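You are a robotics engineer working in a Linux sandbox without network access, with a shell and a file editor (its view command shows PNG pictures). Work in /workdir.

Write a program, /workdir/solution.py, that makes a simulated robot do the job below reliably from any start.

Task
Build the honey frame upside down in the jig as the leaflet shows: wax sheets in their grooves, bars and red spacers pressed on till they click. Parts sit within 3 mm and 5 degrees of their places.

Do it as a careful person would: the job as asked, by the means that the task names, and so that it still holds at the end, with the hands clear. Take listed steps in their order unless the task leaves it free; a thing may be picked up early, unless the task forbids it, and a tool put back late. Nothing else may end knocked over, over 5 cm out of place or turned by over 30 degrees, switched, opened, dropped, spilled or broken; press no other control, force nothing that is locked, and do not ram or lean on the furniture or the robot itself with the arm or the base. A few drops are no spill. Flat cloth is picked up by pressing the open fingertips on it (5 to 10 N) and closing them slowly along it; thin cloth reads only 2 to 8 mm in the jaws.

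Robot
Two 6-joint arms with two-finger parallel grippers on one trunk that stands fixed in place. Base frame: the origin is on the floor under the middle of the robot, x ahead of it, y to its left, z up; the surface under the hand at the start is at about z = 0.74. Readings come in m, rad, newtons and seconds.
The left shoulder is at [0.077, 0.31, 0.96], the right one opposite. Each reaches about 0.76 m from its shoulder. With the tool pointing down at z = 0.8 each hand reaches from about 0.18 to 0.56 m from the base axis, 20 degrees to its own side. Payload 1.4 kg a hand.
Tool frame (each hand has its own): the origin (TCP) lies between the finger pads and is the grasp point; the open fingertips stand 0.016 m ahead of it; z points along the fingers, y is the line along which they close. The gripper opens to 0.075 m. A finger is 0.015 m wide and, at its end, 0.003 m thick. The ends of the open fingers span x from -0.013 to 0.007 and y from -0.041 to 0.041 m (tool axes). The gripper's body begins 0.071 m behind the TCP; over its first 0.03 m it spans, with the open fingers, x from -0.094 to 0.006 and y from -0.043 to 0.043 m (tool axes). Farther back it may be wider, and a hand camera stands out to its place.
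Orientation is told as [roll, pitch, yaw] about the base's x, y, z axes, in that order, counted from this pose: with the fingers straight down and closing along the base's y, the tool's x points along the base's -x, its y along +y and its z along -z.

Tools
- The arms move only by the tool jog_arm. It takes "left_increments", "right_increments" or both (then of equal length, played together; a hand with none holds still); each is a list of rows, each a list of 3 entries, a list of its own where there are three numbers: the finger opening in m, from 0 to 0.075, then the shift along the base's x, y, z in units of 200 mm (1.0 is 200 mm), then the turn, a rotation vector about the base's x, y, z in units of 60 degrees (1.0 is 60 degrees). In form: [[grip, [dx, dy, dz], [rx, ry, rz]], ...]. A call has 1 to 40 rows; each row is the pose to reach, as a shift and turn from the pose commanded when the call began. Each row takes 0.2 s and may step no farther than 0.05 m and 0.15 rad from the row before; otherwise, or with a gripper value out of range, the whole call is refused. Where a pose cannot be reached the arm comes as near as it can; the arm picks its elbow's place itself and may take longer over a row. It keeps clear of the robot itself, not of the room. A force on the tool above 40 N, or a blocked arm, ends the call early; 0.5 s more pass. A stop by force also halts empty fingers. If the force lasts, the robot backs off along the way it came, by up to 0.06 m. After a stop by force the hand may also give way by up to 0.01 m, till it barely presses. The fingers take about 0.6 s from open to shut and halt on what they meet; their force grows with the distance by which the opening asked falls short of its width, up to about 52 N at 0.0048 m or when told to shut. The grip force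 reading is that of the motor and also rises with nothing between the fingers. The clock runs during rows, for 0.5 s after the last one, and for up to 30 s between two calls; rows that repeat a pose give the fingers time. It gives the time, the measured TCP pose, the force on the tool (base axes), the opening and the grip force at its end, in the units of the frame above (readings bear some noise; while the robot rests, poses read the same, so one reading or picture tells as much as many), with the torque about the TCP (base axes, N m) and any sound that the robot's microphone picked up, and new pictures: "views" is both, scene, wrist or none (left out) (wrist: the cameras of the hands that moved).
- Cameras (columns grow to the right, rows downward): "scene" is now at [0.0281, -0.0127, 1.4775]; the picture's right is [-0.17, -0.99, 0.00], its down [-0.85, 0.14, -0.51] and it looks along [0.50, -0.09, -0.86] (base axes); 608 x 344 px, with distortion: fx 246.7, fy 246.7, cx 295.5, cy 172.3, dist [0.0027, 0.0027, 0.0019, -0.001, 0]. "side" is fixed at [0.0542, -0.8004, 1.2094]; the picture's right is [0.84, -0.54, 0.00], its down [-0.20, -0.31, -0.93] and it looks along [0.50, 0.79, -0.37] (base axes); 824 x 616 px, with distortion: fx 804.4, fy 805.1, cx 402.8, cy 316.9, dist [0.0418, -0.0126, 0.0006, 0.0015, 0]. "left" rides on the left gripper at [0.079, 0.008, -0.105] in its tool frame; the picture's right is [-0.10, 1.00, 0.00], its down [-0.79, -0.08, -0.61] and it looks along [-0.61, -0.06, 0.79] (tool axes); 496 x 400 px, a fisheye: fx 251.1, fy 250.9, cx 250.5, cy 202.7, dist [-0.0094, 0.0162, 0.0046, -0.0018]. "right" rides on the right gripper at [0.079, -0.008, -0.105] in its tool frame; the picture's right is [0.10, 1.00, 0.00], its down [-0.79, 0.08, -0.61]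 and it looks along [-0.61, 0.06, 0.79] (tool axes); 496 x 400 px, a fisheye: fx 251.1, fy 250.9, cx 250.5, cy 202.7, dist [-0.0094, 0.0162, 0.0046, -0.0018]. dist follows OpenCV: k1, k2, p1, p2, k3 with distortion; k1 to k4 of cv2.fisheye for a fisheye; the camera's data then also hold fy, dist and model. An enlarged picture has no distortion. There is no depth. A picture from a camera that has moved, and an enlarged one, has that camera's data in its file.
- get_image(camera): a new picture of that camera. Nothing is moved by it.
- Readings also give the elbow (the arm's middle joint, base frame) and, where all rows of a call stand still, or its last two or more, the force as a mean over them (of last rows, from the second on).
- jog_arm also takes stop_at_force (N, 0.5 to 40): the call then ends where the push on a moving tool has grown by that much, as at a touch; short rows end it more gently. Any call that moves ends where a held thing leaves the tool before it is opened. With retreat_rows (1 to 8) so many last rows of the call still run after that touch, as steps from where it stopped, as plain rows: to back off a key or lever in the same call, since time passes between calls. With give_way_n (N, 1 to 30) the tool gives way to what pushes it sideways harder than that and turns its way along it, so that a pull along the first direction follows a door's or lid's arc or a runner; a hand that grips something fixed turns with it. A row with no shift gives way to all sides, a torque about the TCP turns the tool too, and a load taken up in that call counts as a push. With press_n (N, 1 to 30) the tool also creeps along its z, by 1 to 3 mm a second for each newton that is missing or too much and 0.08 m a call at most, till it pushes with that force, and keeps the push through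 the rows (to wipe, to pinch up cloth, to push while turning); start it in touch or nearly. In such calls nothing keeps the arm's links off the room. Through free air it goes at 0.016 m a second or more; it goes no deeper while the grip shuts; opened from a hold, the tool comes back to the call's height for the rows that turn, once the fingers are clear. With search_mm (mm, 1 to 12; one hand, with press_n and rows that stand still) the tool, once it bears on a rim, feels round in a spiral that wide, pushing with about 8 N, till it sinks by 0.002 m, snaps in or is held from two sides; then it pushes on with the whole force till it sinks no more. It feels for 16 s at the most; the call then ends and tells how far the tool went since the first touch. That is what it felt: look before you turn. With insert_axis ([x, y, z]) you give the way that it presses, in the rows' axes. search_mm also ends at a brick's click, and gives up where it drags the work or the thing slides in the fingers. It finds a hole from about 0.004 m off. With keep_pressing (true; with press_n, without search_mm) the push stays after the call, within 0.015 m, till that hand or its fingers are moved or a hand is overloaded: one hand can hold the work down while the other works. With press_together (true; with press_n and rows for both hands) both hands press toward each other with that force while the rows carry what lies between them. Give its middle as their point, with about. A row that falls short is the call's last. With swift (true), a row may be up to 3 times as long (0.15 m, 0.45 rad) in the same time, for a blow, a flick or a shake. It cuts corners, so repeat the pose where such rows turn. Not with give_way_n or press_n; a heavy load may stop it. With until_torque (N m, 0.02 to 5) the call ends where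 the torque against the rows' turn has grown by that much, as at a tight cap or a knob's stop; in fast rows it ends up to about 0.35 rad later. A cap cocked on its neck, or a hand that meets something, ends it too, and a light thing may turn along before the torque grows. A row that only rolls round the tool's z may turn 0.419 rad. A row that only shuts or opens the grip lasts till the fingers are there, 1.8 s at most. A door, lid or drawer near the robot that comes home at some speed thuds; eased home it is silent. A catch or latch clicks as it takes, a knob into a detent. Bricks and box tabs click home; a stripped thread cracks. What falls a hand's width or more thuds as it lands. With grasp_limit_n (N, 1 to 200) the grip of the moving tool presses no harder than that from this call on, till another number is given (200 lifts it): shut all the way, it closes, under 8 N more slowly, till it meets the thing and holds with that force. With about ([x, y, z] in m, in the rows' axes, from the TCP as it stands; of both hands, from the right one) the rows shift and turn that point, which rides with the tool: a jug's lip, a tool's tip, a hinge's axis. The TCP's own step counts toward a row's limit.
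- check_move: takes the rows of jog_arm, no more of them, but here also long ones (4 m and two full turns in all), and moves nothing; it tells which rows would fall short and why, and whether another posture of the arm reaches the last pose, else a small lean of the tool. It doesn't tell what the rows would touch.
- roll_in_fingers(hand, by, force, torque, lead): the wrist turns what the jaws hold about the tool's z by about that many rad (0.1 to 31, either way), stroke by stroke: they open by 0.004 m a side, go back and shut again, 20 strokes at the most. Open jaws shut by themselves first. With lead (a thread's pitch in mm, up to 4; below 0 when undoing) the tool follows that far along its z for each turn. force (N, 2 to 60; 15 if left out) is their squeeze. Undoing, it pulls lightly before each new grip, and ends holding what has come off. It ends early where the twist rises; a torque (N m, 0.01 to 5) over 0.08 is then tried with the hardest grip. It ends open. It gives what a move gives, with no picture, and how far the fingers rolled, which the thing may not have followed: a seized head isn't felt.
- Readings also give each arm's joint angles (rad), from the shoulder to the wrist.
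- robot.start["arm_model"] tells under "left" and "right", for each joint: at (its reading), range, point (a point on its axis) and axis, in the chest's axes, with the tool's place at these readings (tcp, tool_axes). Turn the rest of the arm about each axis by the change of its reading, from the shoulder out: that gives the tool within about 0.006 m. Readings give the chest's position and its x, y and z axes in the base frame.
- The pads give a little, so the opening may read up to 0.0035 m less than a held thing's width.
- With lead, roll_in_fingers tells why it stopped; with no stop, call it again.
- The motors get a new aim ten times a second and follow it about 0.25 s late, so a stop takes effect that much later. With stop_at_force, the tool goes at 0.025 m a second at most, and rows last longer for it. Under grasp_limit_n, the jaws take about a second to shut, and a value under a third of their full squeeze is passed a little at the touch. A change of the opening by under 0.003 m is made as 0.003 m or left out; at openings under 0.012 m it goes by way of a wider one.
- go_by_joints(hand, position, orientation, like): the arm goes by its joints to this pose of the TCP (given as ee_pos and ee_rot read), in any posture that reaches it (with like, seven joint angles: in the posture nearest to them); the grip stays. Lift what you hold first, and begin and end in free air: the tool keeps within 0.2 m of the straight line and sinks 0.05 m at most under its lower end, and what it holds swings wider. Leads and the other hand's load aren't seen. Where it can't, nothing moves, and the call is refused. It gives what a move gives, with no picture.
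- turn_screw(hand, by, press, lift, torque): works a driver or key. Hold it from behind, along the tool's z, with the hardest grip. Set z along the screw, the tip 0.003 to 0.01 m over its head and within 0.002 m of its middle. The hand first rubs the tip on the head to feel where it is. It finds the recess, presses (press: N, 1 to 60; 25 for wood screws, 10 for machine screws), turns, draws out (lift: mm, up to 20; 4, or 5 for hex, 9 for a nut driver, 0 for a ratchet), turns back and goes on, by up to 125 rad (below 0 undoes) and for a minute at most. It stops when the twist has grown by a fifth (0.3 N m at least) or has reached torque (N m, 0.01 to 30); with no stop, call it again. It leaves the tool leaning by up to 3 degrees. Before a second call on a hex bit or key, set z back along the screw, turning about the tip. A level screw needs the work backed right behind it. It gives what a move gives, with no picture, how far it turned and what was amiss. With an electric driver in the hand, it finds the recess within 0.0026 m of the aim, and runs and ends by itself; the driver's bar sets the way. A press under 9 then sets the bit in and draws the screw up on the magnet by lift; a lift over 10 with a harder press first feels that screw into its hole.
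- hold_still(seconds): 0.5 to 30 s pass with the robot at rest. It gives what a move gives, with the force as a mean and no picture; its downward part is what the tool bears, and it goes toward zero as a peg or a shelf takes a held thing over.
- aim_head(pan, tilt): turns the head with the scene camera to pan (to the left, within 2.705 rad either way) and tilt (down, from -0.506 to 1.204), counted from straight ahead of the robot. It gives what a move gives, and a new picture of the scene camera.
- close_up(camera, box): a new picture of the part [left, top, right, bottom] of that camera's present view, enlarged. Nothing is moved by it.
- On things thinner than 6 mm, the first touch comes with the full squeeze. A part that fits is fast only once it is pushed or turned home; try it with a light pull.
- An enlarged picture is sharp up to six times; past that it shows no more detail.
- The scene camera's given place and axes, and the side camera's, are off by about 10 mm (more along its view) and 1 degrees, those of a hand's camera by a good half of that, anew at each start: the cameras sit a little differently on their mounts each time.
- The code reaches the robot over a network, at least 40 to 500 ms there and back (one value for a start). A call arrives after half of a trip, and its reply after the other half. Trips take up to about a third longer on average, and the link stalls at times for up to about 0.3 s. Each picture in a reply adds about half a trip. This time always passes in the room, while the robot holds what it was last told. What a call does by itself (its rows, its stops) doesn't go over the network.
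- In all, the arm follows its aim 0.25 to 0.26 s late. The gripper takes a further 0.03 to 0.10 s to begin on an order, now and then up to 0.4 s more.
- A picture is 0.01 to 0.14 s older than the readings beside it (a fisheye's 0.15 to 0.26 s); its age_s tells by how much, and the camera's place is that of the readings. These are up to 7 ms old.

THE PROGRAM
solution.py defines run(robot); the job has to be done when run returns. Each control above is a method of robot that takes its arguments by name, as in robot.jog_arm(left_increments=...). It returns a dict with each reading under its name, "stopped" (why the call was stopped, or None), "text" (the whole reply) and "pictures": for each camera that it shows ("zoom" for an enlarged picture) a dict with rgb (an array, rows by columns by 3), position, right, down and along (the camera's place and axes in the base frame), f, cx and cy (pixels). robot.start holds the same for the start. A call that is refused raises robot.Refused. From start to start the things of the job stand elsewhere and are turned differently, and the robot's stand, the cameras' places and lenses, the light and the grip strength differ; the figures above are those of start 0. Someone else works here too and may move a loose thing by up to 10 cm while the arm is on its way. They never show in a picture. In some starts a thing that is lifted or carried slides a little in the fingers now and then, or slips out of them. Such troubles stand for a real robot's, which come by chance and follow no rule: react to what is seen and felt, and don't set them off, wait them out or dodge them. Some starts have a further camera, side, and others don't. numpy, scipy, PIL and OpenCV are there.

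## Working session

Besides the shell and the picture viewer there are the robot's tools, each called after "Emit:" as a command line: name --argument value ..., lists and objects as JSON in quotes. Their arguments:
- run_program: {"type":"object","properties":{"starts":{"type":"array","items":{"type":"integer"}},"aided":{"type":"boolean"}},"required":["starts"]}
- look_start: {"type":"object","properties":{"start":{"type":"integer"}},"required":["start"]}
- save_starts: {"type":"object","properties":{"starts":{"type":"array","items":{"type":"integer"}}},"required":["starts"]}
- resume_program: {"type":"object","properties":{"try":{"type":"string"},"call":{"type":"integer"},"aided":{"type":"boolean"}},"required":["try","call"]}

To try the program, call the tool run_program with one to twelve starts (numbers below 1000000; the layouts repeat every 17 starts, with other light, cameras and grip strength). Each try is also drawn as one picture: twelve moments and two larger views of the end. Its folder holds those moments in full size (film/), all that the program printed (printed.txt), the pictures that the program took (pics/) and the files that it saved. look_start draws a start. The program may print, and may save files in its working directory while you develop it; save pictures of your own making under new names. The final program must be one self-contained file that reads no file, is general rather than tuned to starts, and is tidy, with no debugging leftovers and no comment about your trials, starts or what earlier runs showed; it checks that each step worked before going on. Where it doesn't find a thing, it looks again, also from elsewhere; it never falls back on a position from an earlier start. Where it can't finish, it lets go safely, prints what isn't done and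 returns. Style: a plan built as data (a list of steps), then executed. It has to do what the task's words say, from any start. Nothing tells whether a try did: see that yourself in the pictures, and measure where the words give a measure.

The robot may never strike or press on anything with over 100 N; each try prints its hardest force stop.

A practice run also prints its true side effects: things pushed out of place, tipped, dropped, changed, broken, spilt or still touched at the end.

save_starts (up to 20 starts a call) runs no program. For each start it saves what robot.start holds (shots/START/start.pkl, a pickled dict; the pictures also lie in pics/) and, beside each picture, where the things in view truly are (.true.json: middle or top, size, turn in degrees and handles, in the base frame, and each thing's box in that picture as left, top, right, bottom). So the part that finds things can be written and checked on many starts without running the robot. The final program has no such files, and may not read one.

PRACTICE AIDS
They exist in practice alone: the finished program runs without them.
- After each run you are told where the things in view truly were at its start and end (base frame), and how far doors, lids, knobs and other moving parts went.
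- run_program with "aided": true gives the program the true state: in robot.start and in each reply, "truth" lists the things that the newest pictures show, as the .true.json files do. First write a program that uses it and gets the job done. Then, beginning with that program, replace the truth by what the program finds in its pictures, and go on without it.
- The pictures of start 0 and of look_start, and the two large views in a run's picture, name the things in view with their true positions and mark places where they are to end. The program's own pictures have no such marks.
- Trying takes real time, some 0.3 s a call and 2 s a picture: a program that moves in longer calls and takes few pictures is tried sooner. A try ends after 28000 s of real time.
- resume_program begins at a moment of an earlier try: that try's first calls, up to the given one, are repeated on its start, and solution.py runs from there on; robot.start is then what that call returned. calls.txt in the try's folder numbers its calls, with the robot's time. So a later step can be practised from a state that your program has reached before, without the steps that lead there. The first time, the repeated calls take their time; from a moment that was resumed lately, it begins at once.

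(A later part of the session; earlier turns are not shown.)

```bash
cd /workdir && cat src/g_find.py src/h_cell.py
```

```text
# ---------------------------------------------------------------- finding things on the table

CELL = 3 * MM
GRID = np.stack(np.meshgrid(np.arange(0.2, 0.9, CELL), np.arange(-0.66, 0.66, CELL), indexing="ij"), -1)


class Overhead:
    """What a view shows of the level plane at height z, leaving out what known bodies hide."""

    def __init__(self, view, z, bodies):
        points = np.dstack([GRID, np.full(GRID.shape[:2], z)]).reshape(-1, 3)
        uv, inside = view.project(points)
        rays = unit(points - view.T[:3, 3])
        bare = np.isin(cast(view.T[:3, 3], rays, bodies)[1], (MATERIALS.index("table"), UNKNOWN))
        self.seen = (inside & bare).reshape(GRID.shape[:2])
        self.tints = tint(view.colours(uv.reshape(GRID.shape)))
        usual = self.seen & (GRID[..., 0] < 0.7) & (np.abs(GRID[..., 1]) < 0.5)
        if usual.any():
            self.tints -= np.median(self.tints[usual], axis=0)

    def likeness(self, material):
        off = (self.tints - LOOKS[material]) / (0.35, 0.12 + 0.2 * LOOKS[material][1], 0.13)
        return (np.exp(-0.5 * (off ** 2).sum(2)) * self.seen).astype(np.float32)

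    def bare(self, points):
        """Whether nothing but table is seen under the points."""
        cells = tuple(np.clip(np.rint((points[:, :2] - GRID[0, 0]) / CELL).astype(int), 0, np.array(GRID.shape[:2]) - 1).T)
        return np.mean(self.seen[cells] & (self.likeness("table")[cells] < 0.1)) < 0.2

    def patches(self, material, width, length, yaws, count):
        """The likeliest places (x, y, yaw) of an oblong of that material, its length along y at yaw 0."""
        likeness = self.likeness(material)
        half = int((np.hypot(width, length) / 2 + 0.02) / CELL)
        a, b = np.mgrid[-half:half + 1, -half:half + 1] * CELL
        scores = []
        for yaw in yaws:
            out = np.maximum(np.abs(a * np.cos(yaw) + b * np.sin(yaw)) - width / 2,
                             np.abs(b * np.cos(yaw) - a * np.sin(yaw)) - length / 2)
            inner, rim = out < 0, (out > CELL) & (out < 4 * CELL)
            scores.append(cv2.filter2D(likeness, -1, (inner / inner.sum() - rim / rim.sum()).astype(np.float32),
                                       borderType=cv2.BORDER_CONSTANT))
        best, yaw_at = np.max(scores, 0), np.asarray(yaws)[np.argmax(scores, 0)]
        found = []
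        while len(found) < count and best.max() > 0.08:
            k = np.unravel_index(best.argmax(), best.shape)
            found.append((*GRID[k], yaw_at[k]))
            a, b = np.moveaxis(GRID - GRID[k], -1, 0)
            c, s = np.cos(yaw_at[k]), np.sin(yaw_at[k])
            best[(np.abs(a * c + b * s) < width) & (np.abs(b * c - a * s) < 0.6 * length + 0.01)] = 0
        return found

    def backdrop(self):
        """Slabs that lean back from the feet of whatever stands at the far side, such as the leaflet."""
        other = (self.seen & (self.likeness("table") < 0.25) & (GRID[..., 0] > 0.62)).astype(np.uint8)
        solid = cv2.morphologyEx(other, cv2.MORPH_OPEN, np.ones((17, 17), np.uint8))
        slabs = []
        for k in range(0, solid.shape[1] - 10, 10):
            rows = np.flatnonzero(solid[:, k:k + 10].any(1))
            if len(rows):
                slabs.append(Body("backdrop", [box((0, 100), (0, 30), (-50, 290), "unknown")],
                                  pose((*GRID[rows[0], k], TABLE_Z), turn(Y * 15 * DEG))))
        return slabs


# ---------------------------------------------------------------- the workplace as the robot knows it

TRUNK = Body("trunk", [box((-200, 160), (-420, 420), (0, 190), "unknown"), box((-50, 50), (-60, 60), (0, 900), "unknown")],
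             pose(Z * TABLE_Z), compact=False)
WALL = [box((-400, 600), (625, 700), (0, 900), "unknown")]
UNSEEN = Body("unseen", [box((220, 900), (-700, 700), (0, 160), "unknown")], pose(Z * TABLE_Z))
ROOMY = 0.028    # the room that a hand needs around it where it sets out or arrives by a long move


def aimed(spot, azimuths, tilts, rolls, distance):
    """Tool poses that point at spot from that distance, leaning from straight down (all angles in degrees)."""
    turns = Rotation.from_euler("ZYZ", [(a, -t, r - a) for a in azimuths for t in tilts for r in rolls], degrees=True)
    poses = np.tile(pose(spot), (len(turns), 1, 1))
    poses[:, :3, :3] = turns.as_matrix() @ DOWN
    return poses @ pose(-Z * distance)


def propped(room, part, T, half, eye):
    """Poses that look like T from the eye but lie on top of what is in the way, level or with one end down.

    half leads from the part's middle to one of its ends.
    """
    middle, poses = apply(T, part.centre), []
    ends = np.array([middle - half, middle + half])
    for shares in ((1, 1), (1, 0), (0, 1))[:1 if part.kind is RED else 3]:
        for rise in np.arange(0, 0.07, 0.002):
            a, b = ends + (eye - ends) / (eye - ends)[:, 2:] * rise * np.c_[list(shares)]
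            U = screw(np.r_[(a + b) / 2 - middle, np.cross(unit(half), unit(b - a))], middle) @ T
            if room.clearance(part.balls(U), floor=-np.inf) > -1.5 * MM:
                poses.append(U)
                break
        if poses and poses[0][2, 3] < T[2, 3] + MM:
            break
    return poses


@dataclass
class Guess:
    odds: float
    strays: dict
    freedoms: dict
    ratings: dict
    found: list
    poses: dict


class Cell:
    """Knows where things are, looks at them, and moves the arms between them."""

    def __init__(self, robot):
        self.robot = robot
        self.head = Head(robot)
        self.arms = [Arm(robot, "left", 1), Arm(robot, "right", -1)]
        self.bench, self.table, self.backdrop, self.parts = None, None, [UNSEEN], []

    def other(self, arm):
        return self.arms[arm is self.arms[0]]

    def bodies(self):
        hands = [body for arm in self.arms for body in (*arm.fingers.values(), arm.palm, *arm.links)]
        return [self.bench] * (self.bench is not None) + [part for part in self.parts if not part.lost] + hands

    def room(self, arm, without=(), alone=False):
        """All that the arm has to keep clear of; if alone, the other arm is taken to give way unless it holds a part."""
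        other, parts = self.other(arm), [part for part in self.parts if part is not arm.held and part not in without]
        return Room([TRUNK] + [self.bench] * (self.bench is not None) + self.backdrop + parts,
                    None if alone and not other.held else other.bulk(other.q) + (0, 0, 0, 0.008 if other.held else 0.02))

    def holder(self, part):
        return next((arm for arm in self.arms if arm.held is part), None)

    # ------------------------------------------------------------ moving

    def passable(self, arm, room, a, b, ends, margin):
        """Whether the way from posture a to b keeps clear; near the route's ends it may be as tight as they are."""
        length, done = np.abs(b - a) @ vec(0.55, 0.55, 0.45, 0.3, 0.25, 0.22) + 1e-9, 0.0
        while done < length:
            q = a + (b - a) * done / length
            p = arm.tool(q)[:3, 3]
            need = min([margin] + [least - 3 * MM + 6 * margin * np.linalg.norm(p - end) for end, least in ends])
            free = arm.clearance(room, q, laden=True, enough=0.1)
            if free < need:
                return False
            done += max(1.3 * (free - need), 0.5 * need, 0.008)
        return True

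    def route(self, arm, goal, margin):
        """Postures by way of which the arm gets to the goal clear of everything."""
        room = self.room(arm)
        nodes = [arm.q, goal]
        ends = [(arm.tool(q)[:3, 3], arm.clearance(room, q, laden=True)) for q in nodes]
        for q in nodes[:2]:
            T = arm.tool(q)
            nodes += [arm.joints(shifted(T, way * far)) for far in (0.04, 0.08, 0.14, 0.2)
                      for way in (Z, -T[:3, 2], unit(Z - X), *unit(Z + DICE.normal(size=(2, 3))))]
        for shares in DICE.dirichlet((1, 1, 0.4), 60):
            nodes.append(shares @ [arm.q, goal, self.rest(arm)] + DICE.normal(size=6) * 0.25 - DICE.random() * vec(0, 0.7, 0.3, 0, 0, 0))
        nodes = np.array(nodes[:2] + [q for q in nodes[2:] if min(slack(q), arm.slack(arm.tool(q))) > 0.03
                                      and arm.clearance(room, q, laden=True) > min(margin, *(e[1] for e in ends))])
        costs, proven = cdist(nodes, nodes, w=(3, 3, 2, 1, 1, 0.5)) + 0.15, set()
        for _ in range(250):
            before = dijkstra(costs, indices=1, return_predecessors=True)[1]
            way = [0]
            while before[way[-1]] >= 0:
                way.append(before[way[-1]])
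            if way[-1] != 1:
                break
            for i, j in zip(way, way[1:]):
                if (i, j) not in proven and not self.passable(arm, room, nodes[i], nodes[j], ends, margin):
                    costs[i, j] = costs[j, i] = 0
                    break
                proven.add((i, j))
            else:
                return nodes[way[1:]]
        return None

    def stand_off(self, arm, T):
        """The straight shift that takes the hand, and what it holds, from pose T to where there is most room."""
        room = self.room(arm)
        first = arm.clearance(room, arm.joints(T), laden=True, enough=ROOMY)
        ways = [Z, unit(Z - T[:3, 2]), -T[:3, 2], *unit(Z + both_ways(0.7 * X, 0.7 * Y, 3 * X, 3 * Y))]
        best = first, np.zeros(3)
        for way in ways[:1] if arm.held and room.clearance(arm.held.balls(T @ arm.grip)) < 1.5 * MM else ways:
            toll = 0.0
            for far in np.arange(0.01, 0.17, 0.01):
                if ROOMY - toll < best[0] or arm.slack(shifted(T, way * far)) < 0.02:
                    break
                free = arm.clearance(room, arm.joints(shifted(T, way * far)), laden=True, enough=ROOMY)
                if first > 0 and free < 0.75 * first - MM:
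                    break
                toll += MM + 0.1 * np.clip(0.012 - free, 0, 0.008)
                best = max(best, (free - toll, way * far), key=lambda option: option[0])
        return best[1]

    def assume(self, arm, *postures):
        """Takes the arm to the first of the postures to which there is a roomy way; tells whether it got there."""
        shift = self.stand_off(arm, arm.T)
        if shift.any():
            arm.withdraw(shift)
        for margin, goal in itertools.product((0.035, 0.025, 0.025, 0.015), postures):
            way = self.route(arm, goal, margin)
            if way is not None:
                arm.travel(way)
                return True
        return False

    def go_near(self, arm, T):
        """Takes the tool to pose T or, where that is close to things, to a straight way off from it."""
        self.make_way(arm)
        if arm.slack(T) < 0 or not self.assume(arm, arm.joints(shifted(T, self.stand_off(arm, T)))):
            raise Trouble(f"there is no clear way for the {arm.name} arm")

    @staticmethod
    def rest(arm):
        return joints_for(arm.side, pose((0.27, 0.37 * arm.side, 1.01), turn(Z * 0.32 * arm.side) @ turn(Y * -0.25) @ DOWN))

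    def parked(self, arm):
        return np.abs(arm.q - self.rest(arm)).max() < 0.1

    def park(self, arm):
        if not arm.held and not self.parked(arm) and self.assume(arm, self.rest(arm)):
            arm.aim_here()

    def make_way(self, arm):
        self.park(self.other(arm))

    # ------------------------------------------------------------ looking

    def look(self, shots, doubts):
        """Fits the cameras and the doubted parts to the shots (camera, view); gives how well each part was found.

        Whatever fits badly may be farther off than was thought, but only if all the pictures together bear that out.
        """
        shots = [(camera, view) for camera, view in shots if view]
        for camera, view in shots:
            view.T = camera.eye()
        before = {thing: thing.T for thing in self.bodies() + [view for _, view in shots]}
        best = self.guess(shots, doubts, before, {})
        for thing, mm in itertools.product([*self.arms, *doubts], (3, 8)):
            if best.ratings.get(thing, 1) < 0.55:
                best = max(best, self.guess(shots, doubts, before, {**best.strays, thing: mm}), key=lambda guess: guess.odds)
        for arm in self.arms:
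            if best.ratings.get(arm.held, 1) < 0.45:
                anew = self.guess(shots, doubts, {**before, arm.held: arm.T @ arm.first_grip}, {**best.strays, arm.held: 3})
                best = max(best, anew, key=lambda guess: guess.odds)
        found = {part: best.ratings[part] for part in doubts if part in best.found}
        for thing, T in (best.poses if len(found) == len(doubts) else before).items():
            thing.T = T
        if len(found) < len(doubts):
            return self.look(shots, {part: doubts[part] for part in found}) if found else {}
        for camera in (self.head, *self.arms):
            if camera in best.freedoms:
                camera.learn(best.freedoms[camera])
        return found

    def guess(self, shots, doubts, before, strays):
        """One fit of all the cameras and doubted parts, in which some of them may have strayed by some mm."""
        for thing, T in before.items():
            thing.T = T
        views, bodies, freedoms, ratings, adrift = [view for _, view in shots], self.bodies(), {}, {}, []
        known = [self.bench] + [part for part in self.parts if not (part in doubts or part.lost or self.holder(part))]
        for camera in dict.fromkeys([camera for camera, _ in shots] + [arm for arm in self.arms if arm.held]):
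            own = [view for taker, view in shots if taker is camera]
            freedoms[camera] = freedom = camera.freedom(own, strays.get(camera, 0.3))
            if sum(len(group.uv) for group in edge_groups(own, known, bodies, 7.0)) > 25:
                ratings[camera] = matched(fit(own, known, bodies, [freedom]))
            if own and ratings.get(camera, 0) < 0.35:
                freedom.undo()
                adrift.append(freedom)
        for part, basis in doubts.items():
            pivot = apply(self.holder(part).T, Z * PAD) if self.holder(part) else part.middle()
            freedoms[part] = Freedom([part], pivot, basis, self.doubt_about(part, strays.get(part, 0)) * (part in strays))
            fit(views, [part], bodies, [freedoms[part]] + adrift)
        marks = [body for body in known if body is self.bench or body.seated]
        groups = fit(views, marks + list(doubts), bodies, list(freedoms.values()), wide=False)
        ratings.update({part: agreement(groups, part) for part in doubts})
        odds = evidence(groups) - sum(f.used @ f.used for f in freedoms.values()) / 2 - sum(2 + mm / 2 for mm in strays.values())
        found = [part for part in doubts if matched([g for g in groups if g.body is part]) > (0.2 if self.holder(part) else 0.3)]
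        return Guess(odds, strays, freedoms, ratings, found, {thing: thing.T for thing in before})

    def doubt_about(self, part, mm):
        """How a part may be off, give or take some mm: it stays flat against the pads, the table or its rack."""
        if self.holder(part):
            return turned(self.holder(part).T, doubt((mm, 0.1 * mm, mm), (0.15 * mm, mm, 0.15 * mm)))
        if part.seated:
            return doubt(0.4 * mm, 0.4 * mm)
        flat = apply(part.T, part.rim)[:, 2].min() < TABLE_Z + 0.015 and np.abs(part.T[2, :3]).max() > np.cos(3 * DEG)
        return part.loose(mm) if flat else doubt(mm, min(0.08 / part.radius, 2) * mm)

    def watch(self, part, cameras, basis):
        """Looks at a part, at a long one also at each end, and fits its pose; tells how well it was found, 0 if not at all."""
        shots = []
        for camera, spot in itertools.product(cameras, apply(part.T, part.spots)):
            if not any(taker is camera and view and view.shows(spot) for taker, view in shots):
                shots.append((camera, camera.close_up(spot, 0.1 if part.long else max(0.085, 1.3 * part.radius))))
        return self.look(shots, {part: basis}).get(part, 0)

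    def sees(self, eye, points, ignoring=()):
        """The share of the points that nothing hides from eye."""
        offsets = np.atleast_2d(points) - eye
        far = cast(eye, unit(offsets), [body for body in self.bodies() if body not in ignoring])[0]
        return np.mean(far > np.linalg.norm(offsets, axis=1) - 6 * MM)

    def vantages(self, arm, points, distance, facing, afresh, stroke):
        """A few postures in which the arm's camera sees the points well; it looks along facing if it can.

        They leave room for the other arm's stroke, a list of its postures.
        """
        poses = np.vstack([aimed(np.mean(points, 0), range(-120, 121, 20), (25, 45, 60, 75), range(-120, 121, 30), far)
                           for far in (distance, distance + 0.06)])
        qs = arm.joints(poses)
        sights, moves = unit(np.mean(points, 0) - (poses @ arm.lens)[:, :3, 3]), np.linalg.norm(qs - arm.q, axis=1)
        costs = 0.05 * moves + np.arange(len(qs)) // (len(qs) // 2) * 0.15 + 0.5 * afresh * (moves < 0.5)
        costs += DICE.random(len(qs)) * 0.1 + (0 if facing is None else 1 - np.abs(sights @ facing))
        room, own, options = self.room(arm), [*arm.carried(), *arm.links], []
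        room.balls = np.vstack([room.balls] + [self.other(arm).bulk(q) + (0, 0, 0, 0.008) for q in stroke])
        for k in sorted(np.flatnonzero(arm.slack(poses) > 0.08), key=lambda k: costs[k])[:500]:
            if sum(cost < costs[k] for cost, _ in options) >= 4:
                break
            if arm.clearance(room, qs[k]) > 0.03:
                options.append((costs[k] + 1.5 * (1 - self.sees((poses[k] @ arm.lens)[:3, 3], points, own)), k))
        return [qs[k] for _, k in sorted(options)[:4]]

    def bring_eye(self, arm, points, distance, facing=None, afresh=False, stroke=()):
        """Takes a hand to where its camera sees the points well, if afresh to a new place; tells whether it got there."""
        return self.assume(arm, *self.vantages(arm, points, distance, facing, afresh, stroke))

    # ------------------------------------------------------------ getting to know the place

    def find_lens(self, arm):
        """Works out how the hand's camera sits from how it sees the fingers."""
        shots = []
        for opening in (WIDE_OPEN, 0.02):
            arm.set_opening(opening)
            hand = [Body(body.name, body.pieces, body.T) for body in arm.carried()]
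            shots.append((arm.enlarged((110, 120, 390, 400)), hand))
        freedom = Freedom([view for view, _ in shots], arm.eye()[:3, 3], turned(arm.T, doubt((6, 4, 7), 0.5)))
        for reach, widths in ((70, (4, 3)), (10, (2.5, 1.5)), (7, (1.2, 0.9, 0.8))):
            groups = [group for view, hand in shots for group in edge_groups([view], hand[:2], hand)]
            for group in groups:
                group.measure(reach)
            if reach > 10:
                search(groups, [freedom], reach)
            settle(groups, [freedom], widths)
        arm.lens = inverse(arm.T) @ freedom.motion @ arm.eye()

    def table_view(self):
        """The head's picture of the whole work area."""
        self.head.whole.T = self.head.eye()
        uv = self.head.whole.project([(x, y, TABLE_Z) for x, y in ((0.26, -0.5), (0.26, 0.5), (0.85, -0.5), (0.85, 0.5))])[0]
        return self.head.enlarged(np.clip(np.r_[uv.min(0) - 8, uv.max(0) + 8], 0, np.tile(self.head.whole.size, 2)))

    def find_bench(self, view):
        """Finds the jig, if the view shows it; the racks stand beside it with their parts."""
        for x, y, yaw in Overhead(view, TABLE_Z + 0.015, self.bodies()).patches("jig", 0.07, 0.464, np.arange(-45, 45, 3) * DEG, 3):
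            bench = Body("bench", BENCH, pose((x, y, TABLE_Z), turn(Z * yaw)), compact=False)
            parts = [Part(kind, bench.T @ T) for kind, T in RACKED]
            view.T = self.head.eye()
            stand = Freedom([bench, *parts], bench.T[:3, 3], doubt((8, 8, 0), (0, 0, 2)))
            camera = self.head.freedom([view])
            groups = fit([view], [bench, *parts], [bench, *parts] + self.bodies(), [stand, camera])
            if agreement(groups, bench) > 0.25:
                self.head.learn(camera)
                self.bench, self.parts = bench, parts
                return True
        return False

    def sightings(self, part, view):
        """Lists of poses in which the part would explain a patch of its colour in the view."""
        turns = part.kind.attitudes()
        sizes = np.abs(turns) @ part.size
        (width, length, height), eye = sizes[0], view.T[:3, 3]
        overhead = Overhead(view, TABLE_Z + height / 2, [body for body in self.bodies() if body is not self.bench])
        room = Room([self.bench] + [other for other in self.parts if not other.lost])
        yaws = np.arange(-90, 90, 2 if part.long else 6) * DEG
        for x, y, yaw in overhead.patches(part.pieces[0].material, width + 0.2 * height, length, yaws, 4):
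            spot, poses = vec(x, y, TABLE_Z + height / 2), []
            for R, size in zip(turn(Z * yaw) @ turns, sizes):
                middle = spot + (eye - spot) * (size[2] - height) / 2 / (eye - spot)[2]
                poses += propped(room, part, pose(middle - R @ part.centre, R), turn(Z * yaw) @ Y * size[1] / 2, eye)
            if x < 0.8 and poses:
                yield poses

    def find(self, part, camera, view, likely=(), least=0.5):
        """Looks for a part at the likely poses and at whatever is new in the camera's view; tells whether it is found."""
        lost, part.lost, options = part.lost, True, []
        bodies = self.bodies()
        barred = part.mirages + [other.T for other in self.parts if other.kind is part.kind and not other.lost]
        for poses in itertools.chain([[T] for T in likely], self.sightings(part, view)):
            near = camera.close_up(apply(poses[0], part.centre), 0.6 * part.radius + 0.03)
            for trial in [Part(part.kind, T) for T in poses if near]:
                groups = fit([near], [trial], bodies + [trial], [Freedom([trial], trial.middle(), self.doubt_about(trial, 5))])
                if agreement(groups, trial) > least and not any(trial.near(T, 12) for T in barred):
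                    upright = 4 * (trial.T[2, 2] > 0.9)
                    options.append((evidence(groups) + upright, agreement(groups, trial), trial.T))
            if any(rating > 0.65 for _, rating, _ in options):
                break
        if options:
            part.T = max(options, key=lambda option: option[0])[2]
        part.lost = lost and not options
        return bool(options)

    def outlooks(self, spot):
        """Views of the table, each with its camera: the head's, then the hands' from all round, beginning near the spot."""
        yield self.head, self.table_view()
        targets = [apply(self.bench.T, (x, y, 0)) for x in (-0.1, 0.14) for y in both_ways(0.12, 0.35)]
        for target in sorted(targets, key=lambda target: np.linalg.norm(target - spot)):
            arm = self.arms[int(target[1] < 0)]
            self.make_way(arm)
            if self.bring_eye(arm, [target], 0.2):
                view = arm.enlarged((40, 10, 460, 350))
                self.look([(arm, view)], {})
                yield arm, view

    def survey(self):
        """Finds the jig and the parts, and learns how the cameras and the arms are off."""
        for arm in self.arms:
            arm.aim_here()
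        for arm in self.arms:
            self.go_near(arm, pose((0.29, 0.39 * arm.side, 0.98), turn(Z * 0.3 * arm.side) @ turn(Y * 0.15) @ DOWN))
            self.find_lens(arm)
            self.park(arm)
        for pan, tilt in ((0, 0.92), (0.2, 0.8), (-0.2, 1.0)):
            self.head.aim(pan, tilt)
            view = self.table_view()
            if self.find_bench(view):
                break
        else:
            raise Trouble("the jig is not to be seen")
        for kind in (TOP, BOTTOM, RED, RED):
            part = Part(kind, shifted(self.bench.T, -Z))
            part.lost = True
            self.parts.append(part)
            self.find(part, self.head, view)
        self.table = Overhead(view, TABLE_Z, self.bodies())
        self.backdrop = self.table.backdrop() + [Body("wall", WALL, self.bench.T)]
        bars = [part for part in self.parts if part.long and not part.lost]
        for arm in self.arms:
            for y, facing in ((0.05, None), (0.2, unit(vec(1, arm.side, -1)))):
                spot = apply(self.bench.T, (0.04, y * arm.side, 0.02))
                if self.bring_eye(arm, [spot], 0.2, facing):
                    self.look([(arm, arm.close_up(spot, 0.2))], {bar: bar.loose(2) for bar in bars})
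            self.park(arm)
```

```bash
cd /workdir && cat src/i_hold.py
```

```text
# ---------------------------------------------------------------- choosing how to hold a part

@dataclass(eq=False)
class Berth:
    """A pose in which a part lies or is to lie, and how high it has to be lifted to be free there."""
    T: np.ndarray
    entry: float
    final: bool = False
    aloft: bool = False          # it goes from one hand to the other here
    taker: np.ndarray = None     # the room which that other hand needs


@dataclass(eq=False)
class Hold:
    arm: Arm
    tool: np.ndarray     # the tool's pose in the part's frame
    width: float         # 0 if the shut fingers only push on it
    cost: float


def gape(width):
    """How far the fingers are open as they go for a hold of that width."""
    return width + 0.022 if width else 0.0


DETOUR = 1.1    # the price of changing the hold on the way
REGRIP = 1.2    # the price of having to take hold anew to press a part home
REPEAT = 0.5    # the price of going for a part in a way that has been tried before


class Holds:
    """Many ways to hold a part that lies at T, as tool poses in its frame, with a width and a price for each.

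    The pads may meet it askew; once lifted it lies flat against them, and the tool has the settled pose.
    """

    def __init__(self, part, T, skewed=True):
        up, options = T[2, :3], []
        skews = [(0, 0)] + skewed * {RED: [(twist, 0) for twist in both_ways(10, 20)], SIDE: [], WAX: []}.get(
            part.kind, [(0, skew) for skew in both_ways(6, 11, 15, 18, 21, 24, 27)])
        angles = np.array([(*skew, lean) for skew in skews for lean in range(-95, 96, 5)]) * DEG
        for (point, axis, width), sign in itertools.product(part.kind.holds, BOTH):
            if abs(axis @ up) > 0.5:
                continue
            close = sign * axis
            down = unit(close * (close @ up) - up)
            tools, settled = np.tile(pose(vec(*point) * MM), (2, len(angles), 1, 1))
            for poses, turns in ((tools, angles), (settled, angles * Z)):
                poses[:, :3, :3] = np.c_[np.cross(close, down), close, down] @ Rotation.from_euler("ZXY", turns).as_matrix()
            tips = np.array([(x, y * (width / 2 + 2), 16 - PAD / MM, 1000) for x in (-4.1, 7) for y in BOTH]) * MM
            rise = np.maximum(TABLE_Z + 1.5 * MM - ((T @ tools)[:, 2] @ tips.T).min(1), 0)[:, None] * up
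            tools[:, :3, 3] += rise
            settled[:, :3, 3] += rise
            options.append((tools @ pose(-Z * PAD), settled @ pose(-Z * PAD), np.full(len(angles), width * MM),
                            1.5 * np.abs(angles[:, :2]).sum(1) + 12 * angles[:, 1] ** 4 + 0.1 * angles[:, 2] ** 2))
        self.tools, self.settled, self.widths, self.prices = map(np.concatenate, zip(*options))
        self.pads = (self.tools @ (0, 0, PAD, 1))[:, :3]

    def reach(self, arm, source, berth):
        """For each hold, the price of reaching it at the source and at the berth."""
        return (tightness(arm, source.T @ self.tools, source),
                np.min([tightness(arm, berth.T @ twin @ self.settled, berth) for twin in TWINS], axis=0))


class Pokes:
    """Many ways to set the shut fingertips on a point of a part's top, in the form of Holds."""

    def __init__(self, point):
        self.tools = aimed(point, range(0, 360, 20), (5, 15, 25, 35), range(0, 360, 20), 0.0) @ place(-1.5, 0, -16)
        self.tools[:, 2, 3] += np.abs(self.tools[:, 2, :2]) @ vec(5.5, 2.8) * MM
        self.settled, self.widths, self.prices = self.tools, np.zeros(len(self.tools)), 1 + self.tools[:, 2, 2]


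def holds_between(part, source, berth):
    if source.aloft:
        holds = Holds(part, berth.T, skewed=False)
        holds.prices += 4 * (part.bounds[1][2] - holds.pads[:, 2])
    else:
        holds = Holds(part, source.T)
    holds.prices += 2 * np.linalg.norm(np.cross(holds.pads - part.centre, source.T[2, :3]), axis=1)
    return holds


def tightness(arm, T, berth):
    """The price of tool poses for being near the joints' ends, in a berth and above it; fine work needs more room."""
    least = np.minimum(arm.slack(T), arm.slack(shifted(T, Z * (berth.entry + 0.012))))
    lack = np.maximum((0.27 if berth.final or berth.aloft else 0.17) - least, 0)
    return np.where(least < 0.03, np.inf, 16 * lack ** 2 + 6 * np.maximum(lack - 0.11, 0))


def nearness(free):
    return np.inf if free < 4 * MM else 60 * max(0.009 - free, 0)


def crowding(arm, room, T, opening, load):
    """The price of a tool pose for being near things, and for bringing the links near the balls of its load."""
    q = arm.joints(T)
    return nearness(min(arm.clearance(room, q, opening, enough=0.02, grace=8 * MM),
                        apart(load, link_balls(arm.placed_links(q))) - 0.02))


def weakness(arm, T, point, newtons):
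    """The price of pushing down at a point with the tool at T, which the soft wrist joints may not manage."""
    effort = newtons / arm.might(arm.joints(T), point)
    return 0.35 * effort + 5 * max(effort - 0.85, 0)


def letting_go(arm, room, part, tool, width, berth):
    """The price of the best way to bring a part so held into a berth, and the pose in which it is then let go."""
    best = np.inf, None
    for twin in TWINS:
        end = berth.T @ twin
        price = tightness(arm, end @ tool, berth)
        if berth.final and part.kind.presses and price < best[0]:
            price += min(weakness(arm, end @ tool, apply(end @ tool, Z * PAD), part.kind.newtons), REGRIP)
        if berth.taker is not None and price < best[0]:
            price += nearness(apart(hand_balls(end @ tool, width + 0.014), berth.taker) - 0.012)
        for short in np.arange(0, 0.071 if part.kind is WAX and berth.final else 0.001, 0.01):
            if price + 8 * short < best[0]:
                T = shifted(end, Z * short)
                cost = price + 8 * short + crowding(arm, room, T @ tool, width + 0.012, part.balls(T))
                best = min(best, (cost, T), key=lambda option: option[0])
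    return best


def cheapest(cell, arms, part, T, holds, bounds, sequel, limit=np.inf):
    """The hold on a part at T that costs least with what follows.

    bounds(arm) gives the cost of reaching each hold, and one that its sequel cannot beat.
    """
    itself, best = Room([Body("part", part.pieces)]), None
    for arm in arms:
        room, (first, least) = cell.room(arm, without=[part], alone=True), bounds(arm)
        first = first + holds.prices
        for k in np.argsort(first + least)[:800]:
            tool, width = holds.tools[k], holds.widths[k]
            if first[k] + least[k] >= limit:
                break
            if itself.clearance(np.c_[apply(tool, HAND_BALLS[:, :3]), HAND_BALLS[:, 3]], floor=-np.inf) < 0.012:
                continue
            cost = first[k] + crowding(arm, room, T @ tool, gape(width), part.balls(T)) + REPEAT * sum(
                taker is arm and np.linalg.norm(gap(U, T @ tool) * (1, 1, 1, 0.05, 0.05, 0.05)) < 0.018 for taker, U in part.tried)
            cost += sequel(arm, holds.settled[k], width) if cost + least[k] < limit else np.inf
            if cost < limit:
                best, limit = Hold(arm, tool, width, cost), cost
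    return best


def hold_to_carry(cell, arms, part, source, berth, limit=np.inf):
    """The best hold by which one of the arms takes the part from the source (None: its hand) to the berth, or None."""
    rooms = {arm: cell.room(arm, without=[part], alone=True) for arm in arms}
    for room in rooms.values():
        room.balls = None

    def sequel(arm, tool, width):
        return letting_go(arm, rooms[arm], part, tool, width, berth)[0]

    if source is None:
        arm = cell.holder(part)
        cost = sequel(arm, inverse(arm.grip), arm.width) if arm in arms else np.inf
        return Hold(arm, inverse(arm.grip), arm.width, cost) if cost < limit else None
    holds = holds_between(part, source, berth)
    return cheapest(cell, arms, part, source.T, holds, lambda arm: holds.reach(arm, source, berth), sequel, limit)


def hold_to_press(cell, part, point, poke):
    """The best way to push a point of the part down, holding it or with shut fingers, or None."""
    holds, seat = Pokes(point) if poke else Holds(part, part.T, skewed=False), Berth(part.T, 0.01, final=True)
    if not poke:
        holds.prices += 12 * np.linalg.norm((holds.pads - point)[:, :2], axis=1)
    return cheapest(cell, cell.arms, part, part.T, holds,
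                    lambda arm: (tightness(arm, part.T @ holds.tools, seat), np.zeros(len(holds.tools))),
                    lambda arm, tool, width: 2 * weakness(arm, part.T @ tool, apply(part.T @ tool, Z * PAD), part.kind.newtons))


def where_it_lies(cell, part):
    room = Room([cell.bench] + [other for other in cell.parts if other is not part])
    free = (rise for rise in np.arange(0.008, 0.14, 0.004) if room.clearance(part.balls(shifted(part.T, Z * rise))) > 3 * MM)
    return Berth(part.T, next(free, 0.14))


def stops_for(cell, part):
    """Berths on the free table in front of the jig, and in the air above it; a part that has tumbled may be turned anyhow."""
    spots = [apply(cell.bench.T, (x, y, 0)) for x in (-0.09, -0.13) for y in np.arange(-0.3, 0.31, 0.06)]
    if part.tumbled():
        lying = [(spots[DICE.integers(len(spots))], turn(Z * DICE.uniform(-np.pi, np.pi)) @ DICE.choice(part.kind.attitudes()))
                 for _ in range(150 * (part.kind is not WAX))]
        aloft = [(DICE.uniform((0.32, -0.08, 0.87), (0.36 + part.radius / 2, 0.08, 1.0)), R)
                 for R in Rotation.from_quat(DICE.normal(size=(150 * (part.kind is not RED), 4))).as_matrix()]
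    else:
        yaws = {RED: range(0, 180, 30), TOP: (0,), BOTTOM: (0,)}.get(part.kind, ())
        lying = itertools.product(spots, [cell.bench.T[:3, :3] @ turn(Z * yaw * DEG) for yaw in yaws])
        aloft = itertools.product([vec(0.34, y, z) for y in (-0.07, 0, 0.07) for z in (0.87, 0.93)] * (part.kind in (SIDE, WAX)),
                                  [turn(Z * yaw * DEG) @ turn(lean * 30 * DEG) for yaw in range(0, 180, 45)
                                   for lean in (0 * X, *both_ways(X, Y))])
    room, stops = Room([TRUNK, cell.bench] + [other for other in cell.parts if other is not part]), []
    for spot, R in lying:
        T = pose(spot + Z * (np.abs(R[2]) @ part.size) / 2 - R @ part.centre, R)
        if room.clearance(part.balls(T), floor=-np.inf) > 0.035 and cell.table.bare(apply(T, part.rim)):
            stops.append(Berth(T, 0.004))
    for middle, R in aloft:
        T = pose(middle - R @ part.centre, R)
        if room.clearance(part.balls(T)) > 0.03:
            stops.append(Berth(T, 0.0, aloft=True))
    return stops


def least_costs(cell, part, source, berth):
    """For each arm, a cost that no hold from source to berth can beat."""
    if source is None:
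        return np.array([0 if arm.held is part else np.inf for arm in cell.arms])
    holds = holds_between(part, source, berth)
    return np.array([(holds.prices + sum(holds.reach(arm, source, berth))).min() for arm in cell.arms])


def next_leg(cell, part, source, seat):
    """Where to take the part next on its way to its seat, and by which hold; it changes hands between if that helps."""
    hold = hold_to_carry(cell, cell.arms, part, source, seat)
    best, limit, relays = (seat, hold), hold.cost - DETOUR if hold else 6.0, []
    for stop in stops_for(cell, part) if limit > 0 else ():
        first, onward = least_costs(cell, part, source, stop), least_costs(cell, part, stop, seat)
        relays += [(first[i] + onward[j], first[i], stop, cell.arms[i], cell.arms[j])
                   for i, j in itertools.product((0, 1), (0, 1)) if i != j or not stop.aloft]
    for rank, (least, least_first, stop, giver, taker) in enumerate(sorted(relays, key=lambda option: option[0])):
        if least + (0.02 * rank if best[1] else 0) >= limit:
            break
        onward = hold_to_carry(cell, [taker], part, stop, seat, limit - least_first)
        if onward and stop.aloft:
            stop = Berth(stop.T, 0.0, aloft=True, taker=hand_balls(stop.T @ onward.tool, gape(onward.width)))
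        first = onward and hold_to_carry(cell, [giver], part, source, stop, limit - onward.cost)
        if first:
            best, limit = (stop, first), first.cost + onward.cost - 0.15
    return best if best[1] else refuge(cell, part, source)


def refuge(cell, part, source=None):
    """Where a part can best be left, and by which hold: on the free table or, if it is in the hand, where it was taken."""
    berths, best = [stop for stop in stops_for(cell, part) if not stop.aloft], None
    for berth in berths + [part.source] * bool(part.source and not source):
        hold = hold_to_carry(cell, cell.arms, part, source, berth, best[1].cost - 0.05 if best else np.inf)
        best = (berth, hold) if hold else best
    if best is None:
        raise Trouble(f"no hand can move the {part.name} on from where it is")
    return best
```

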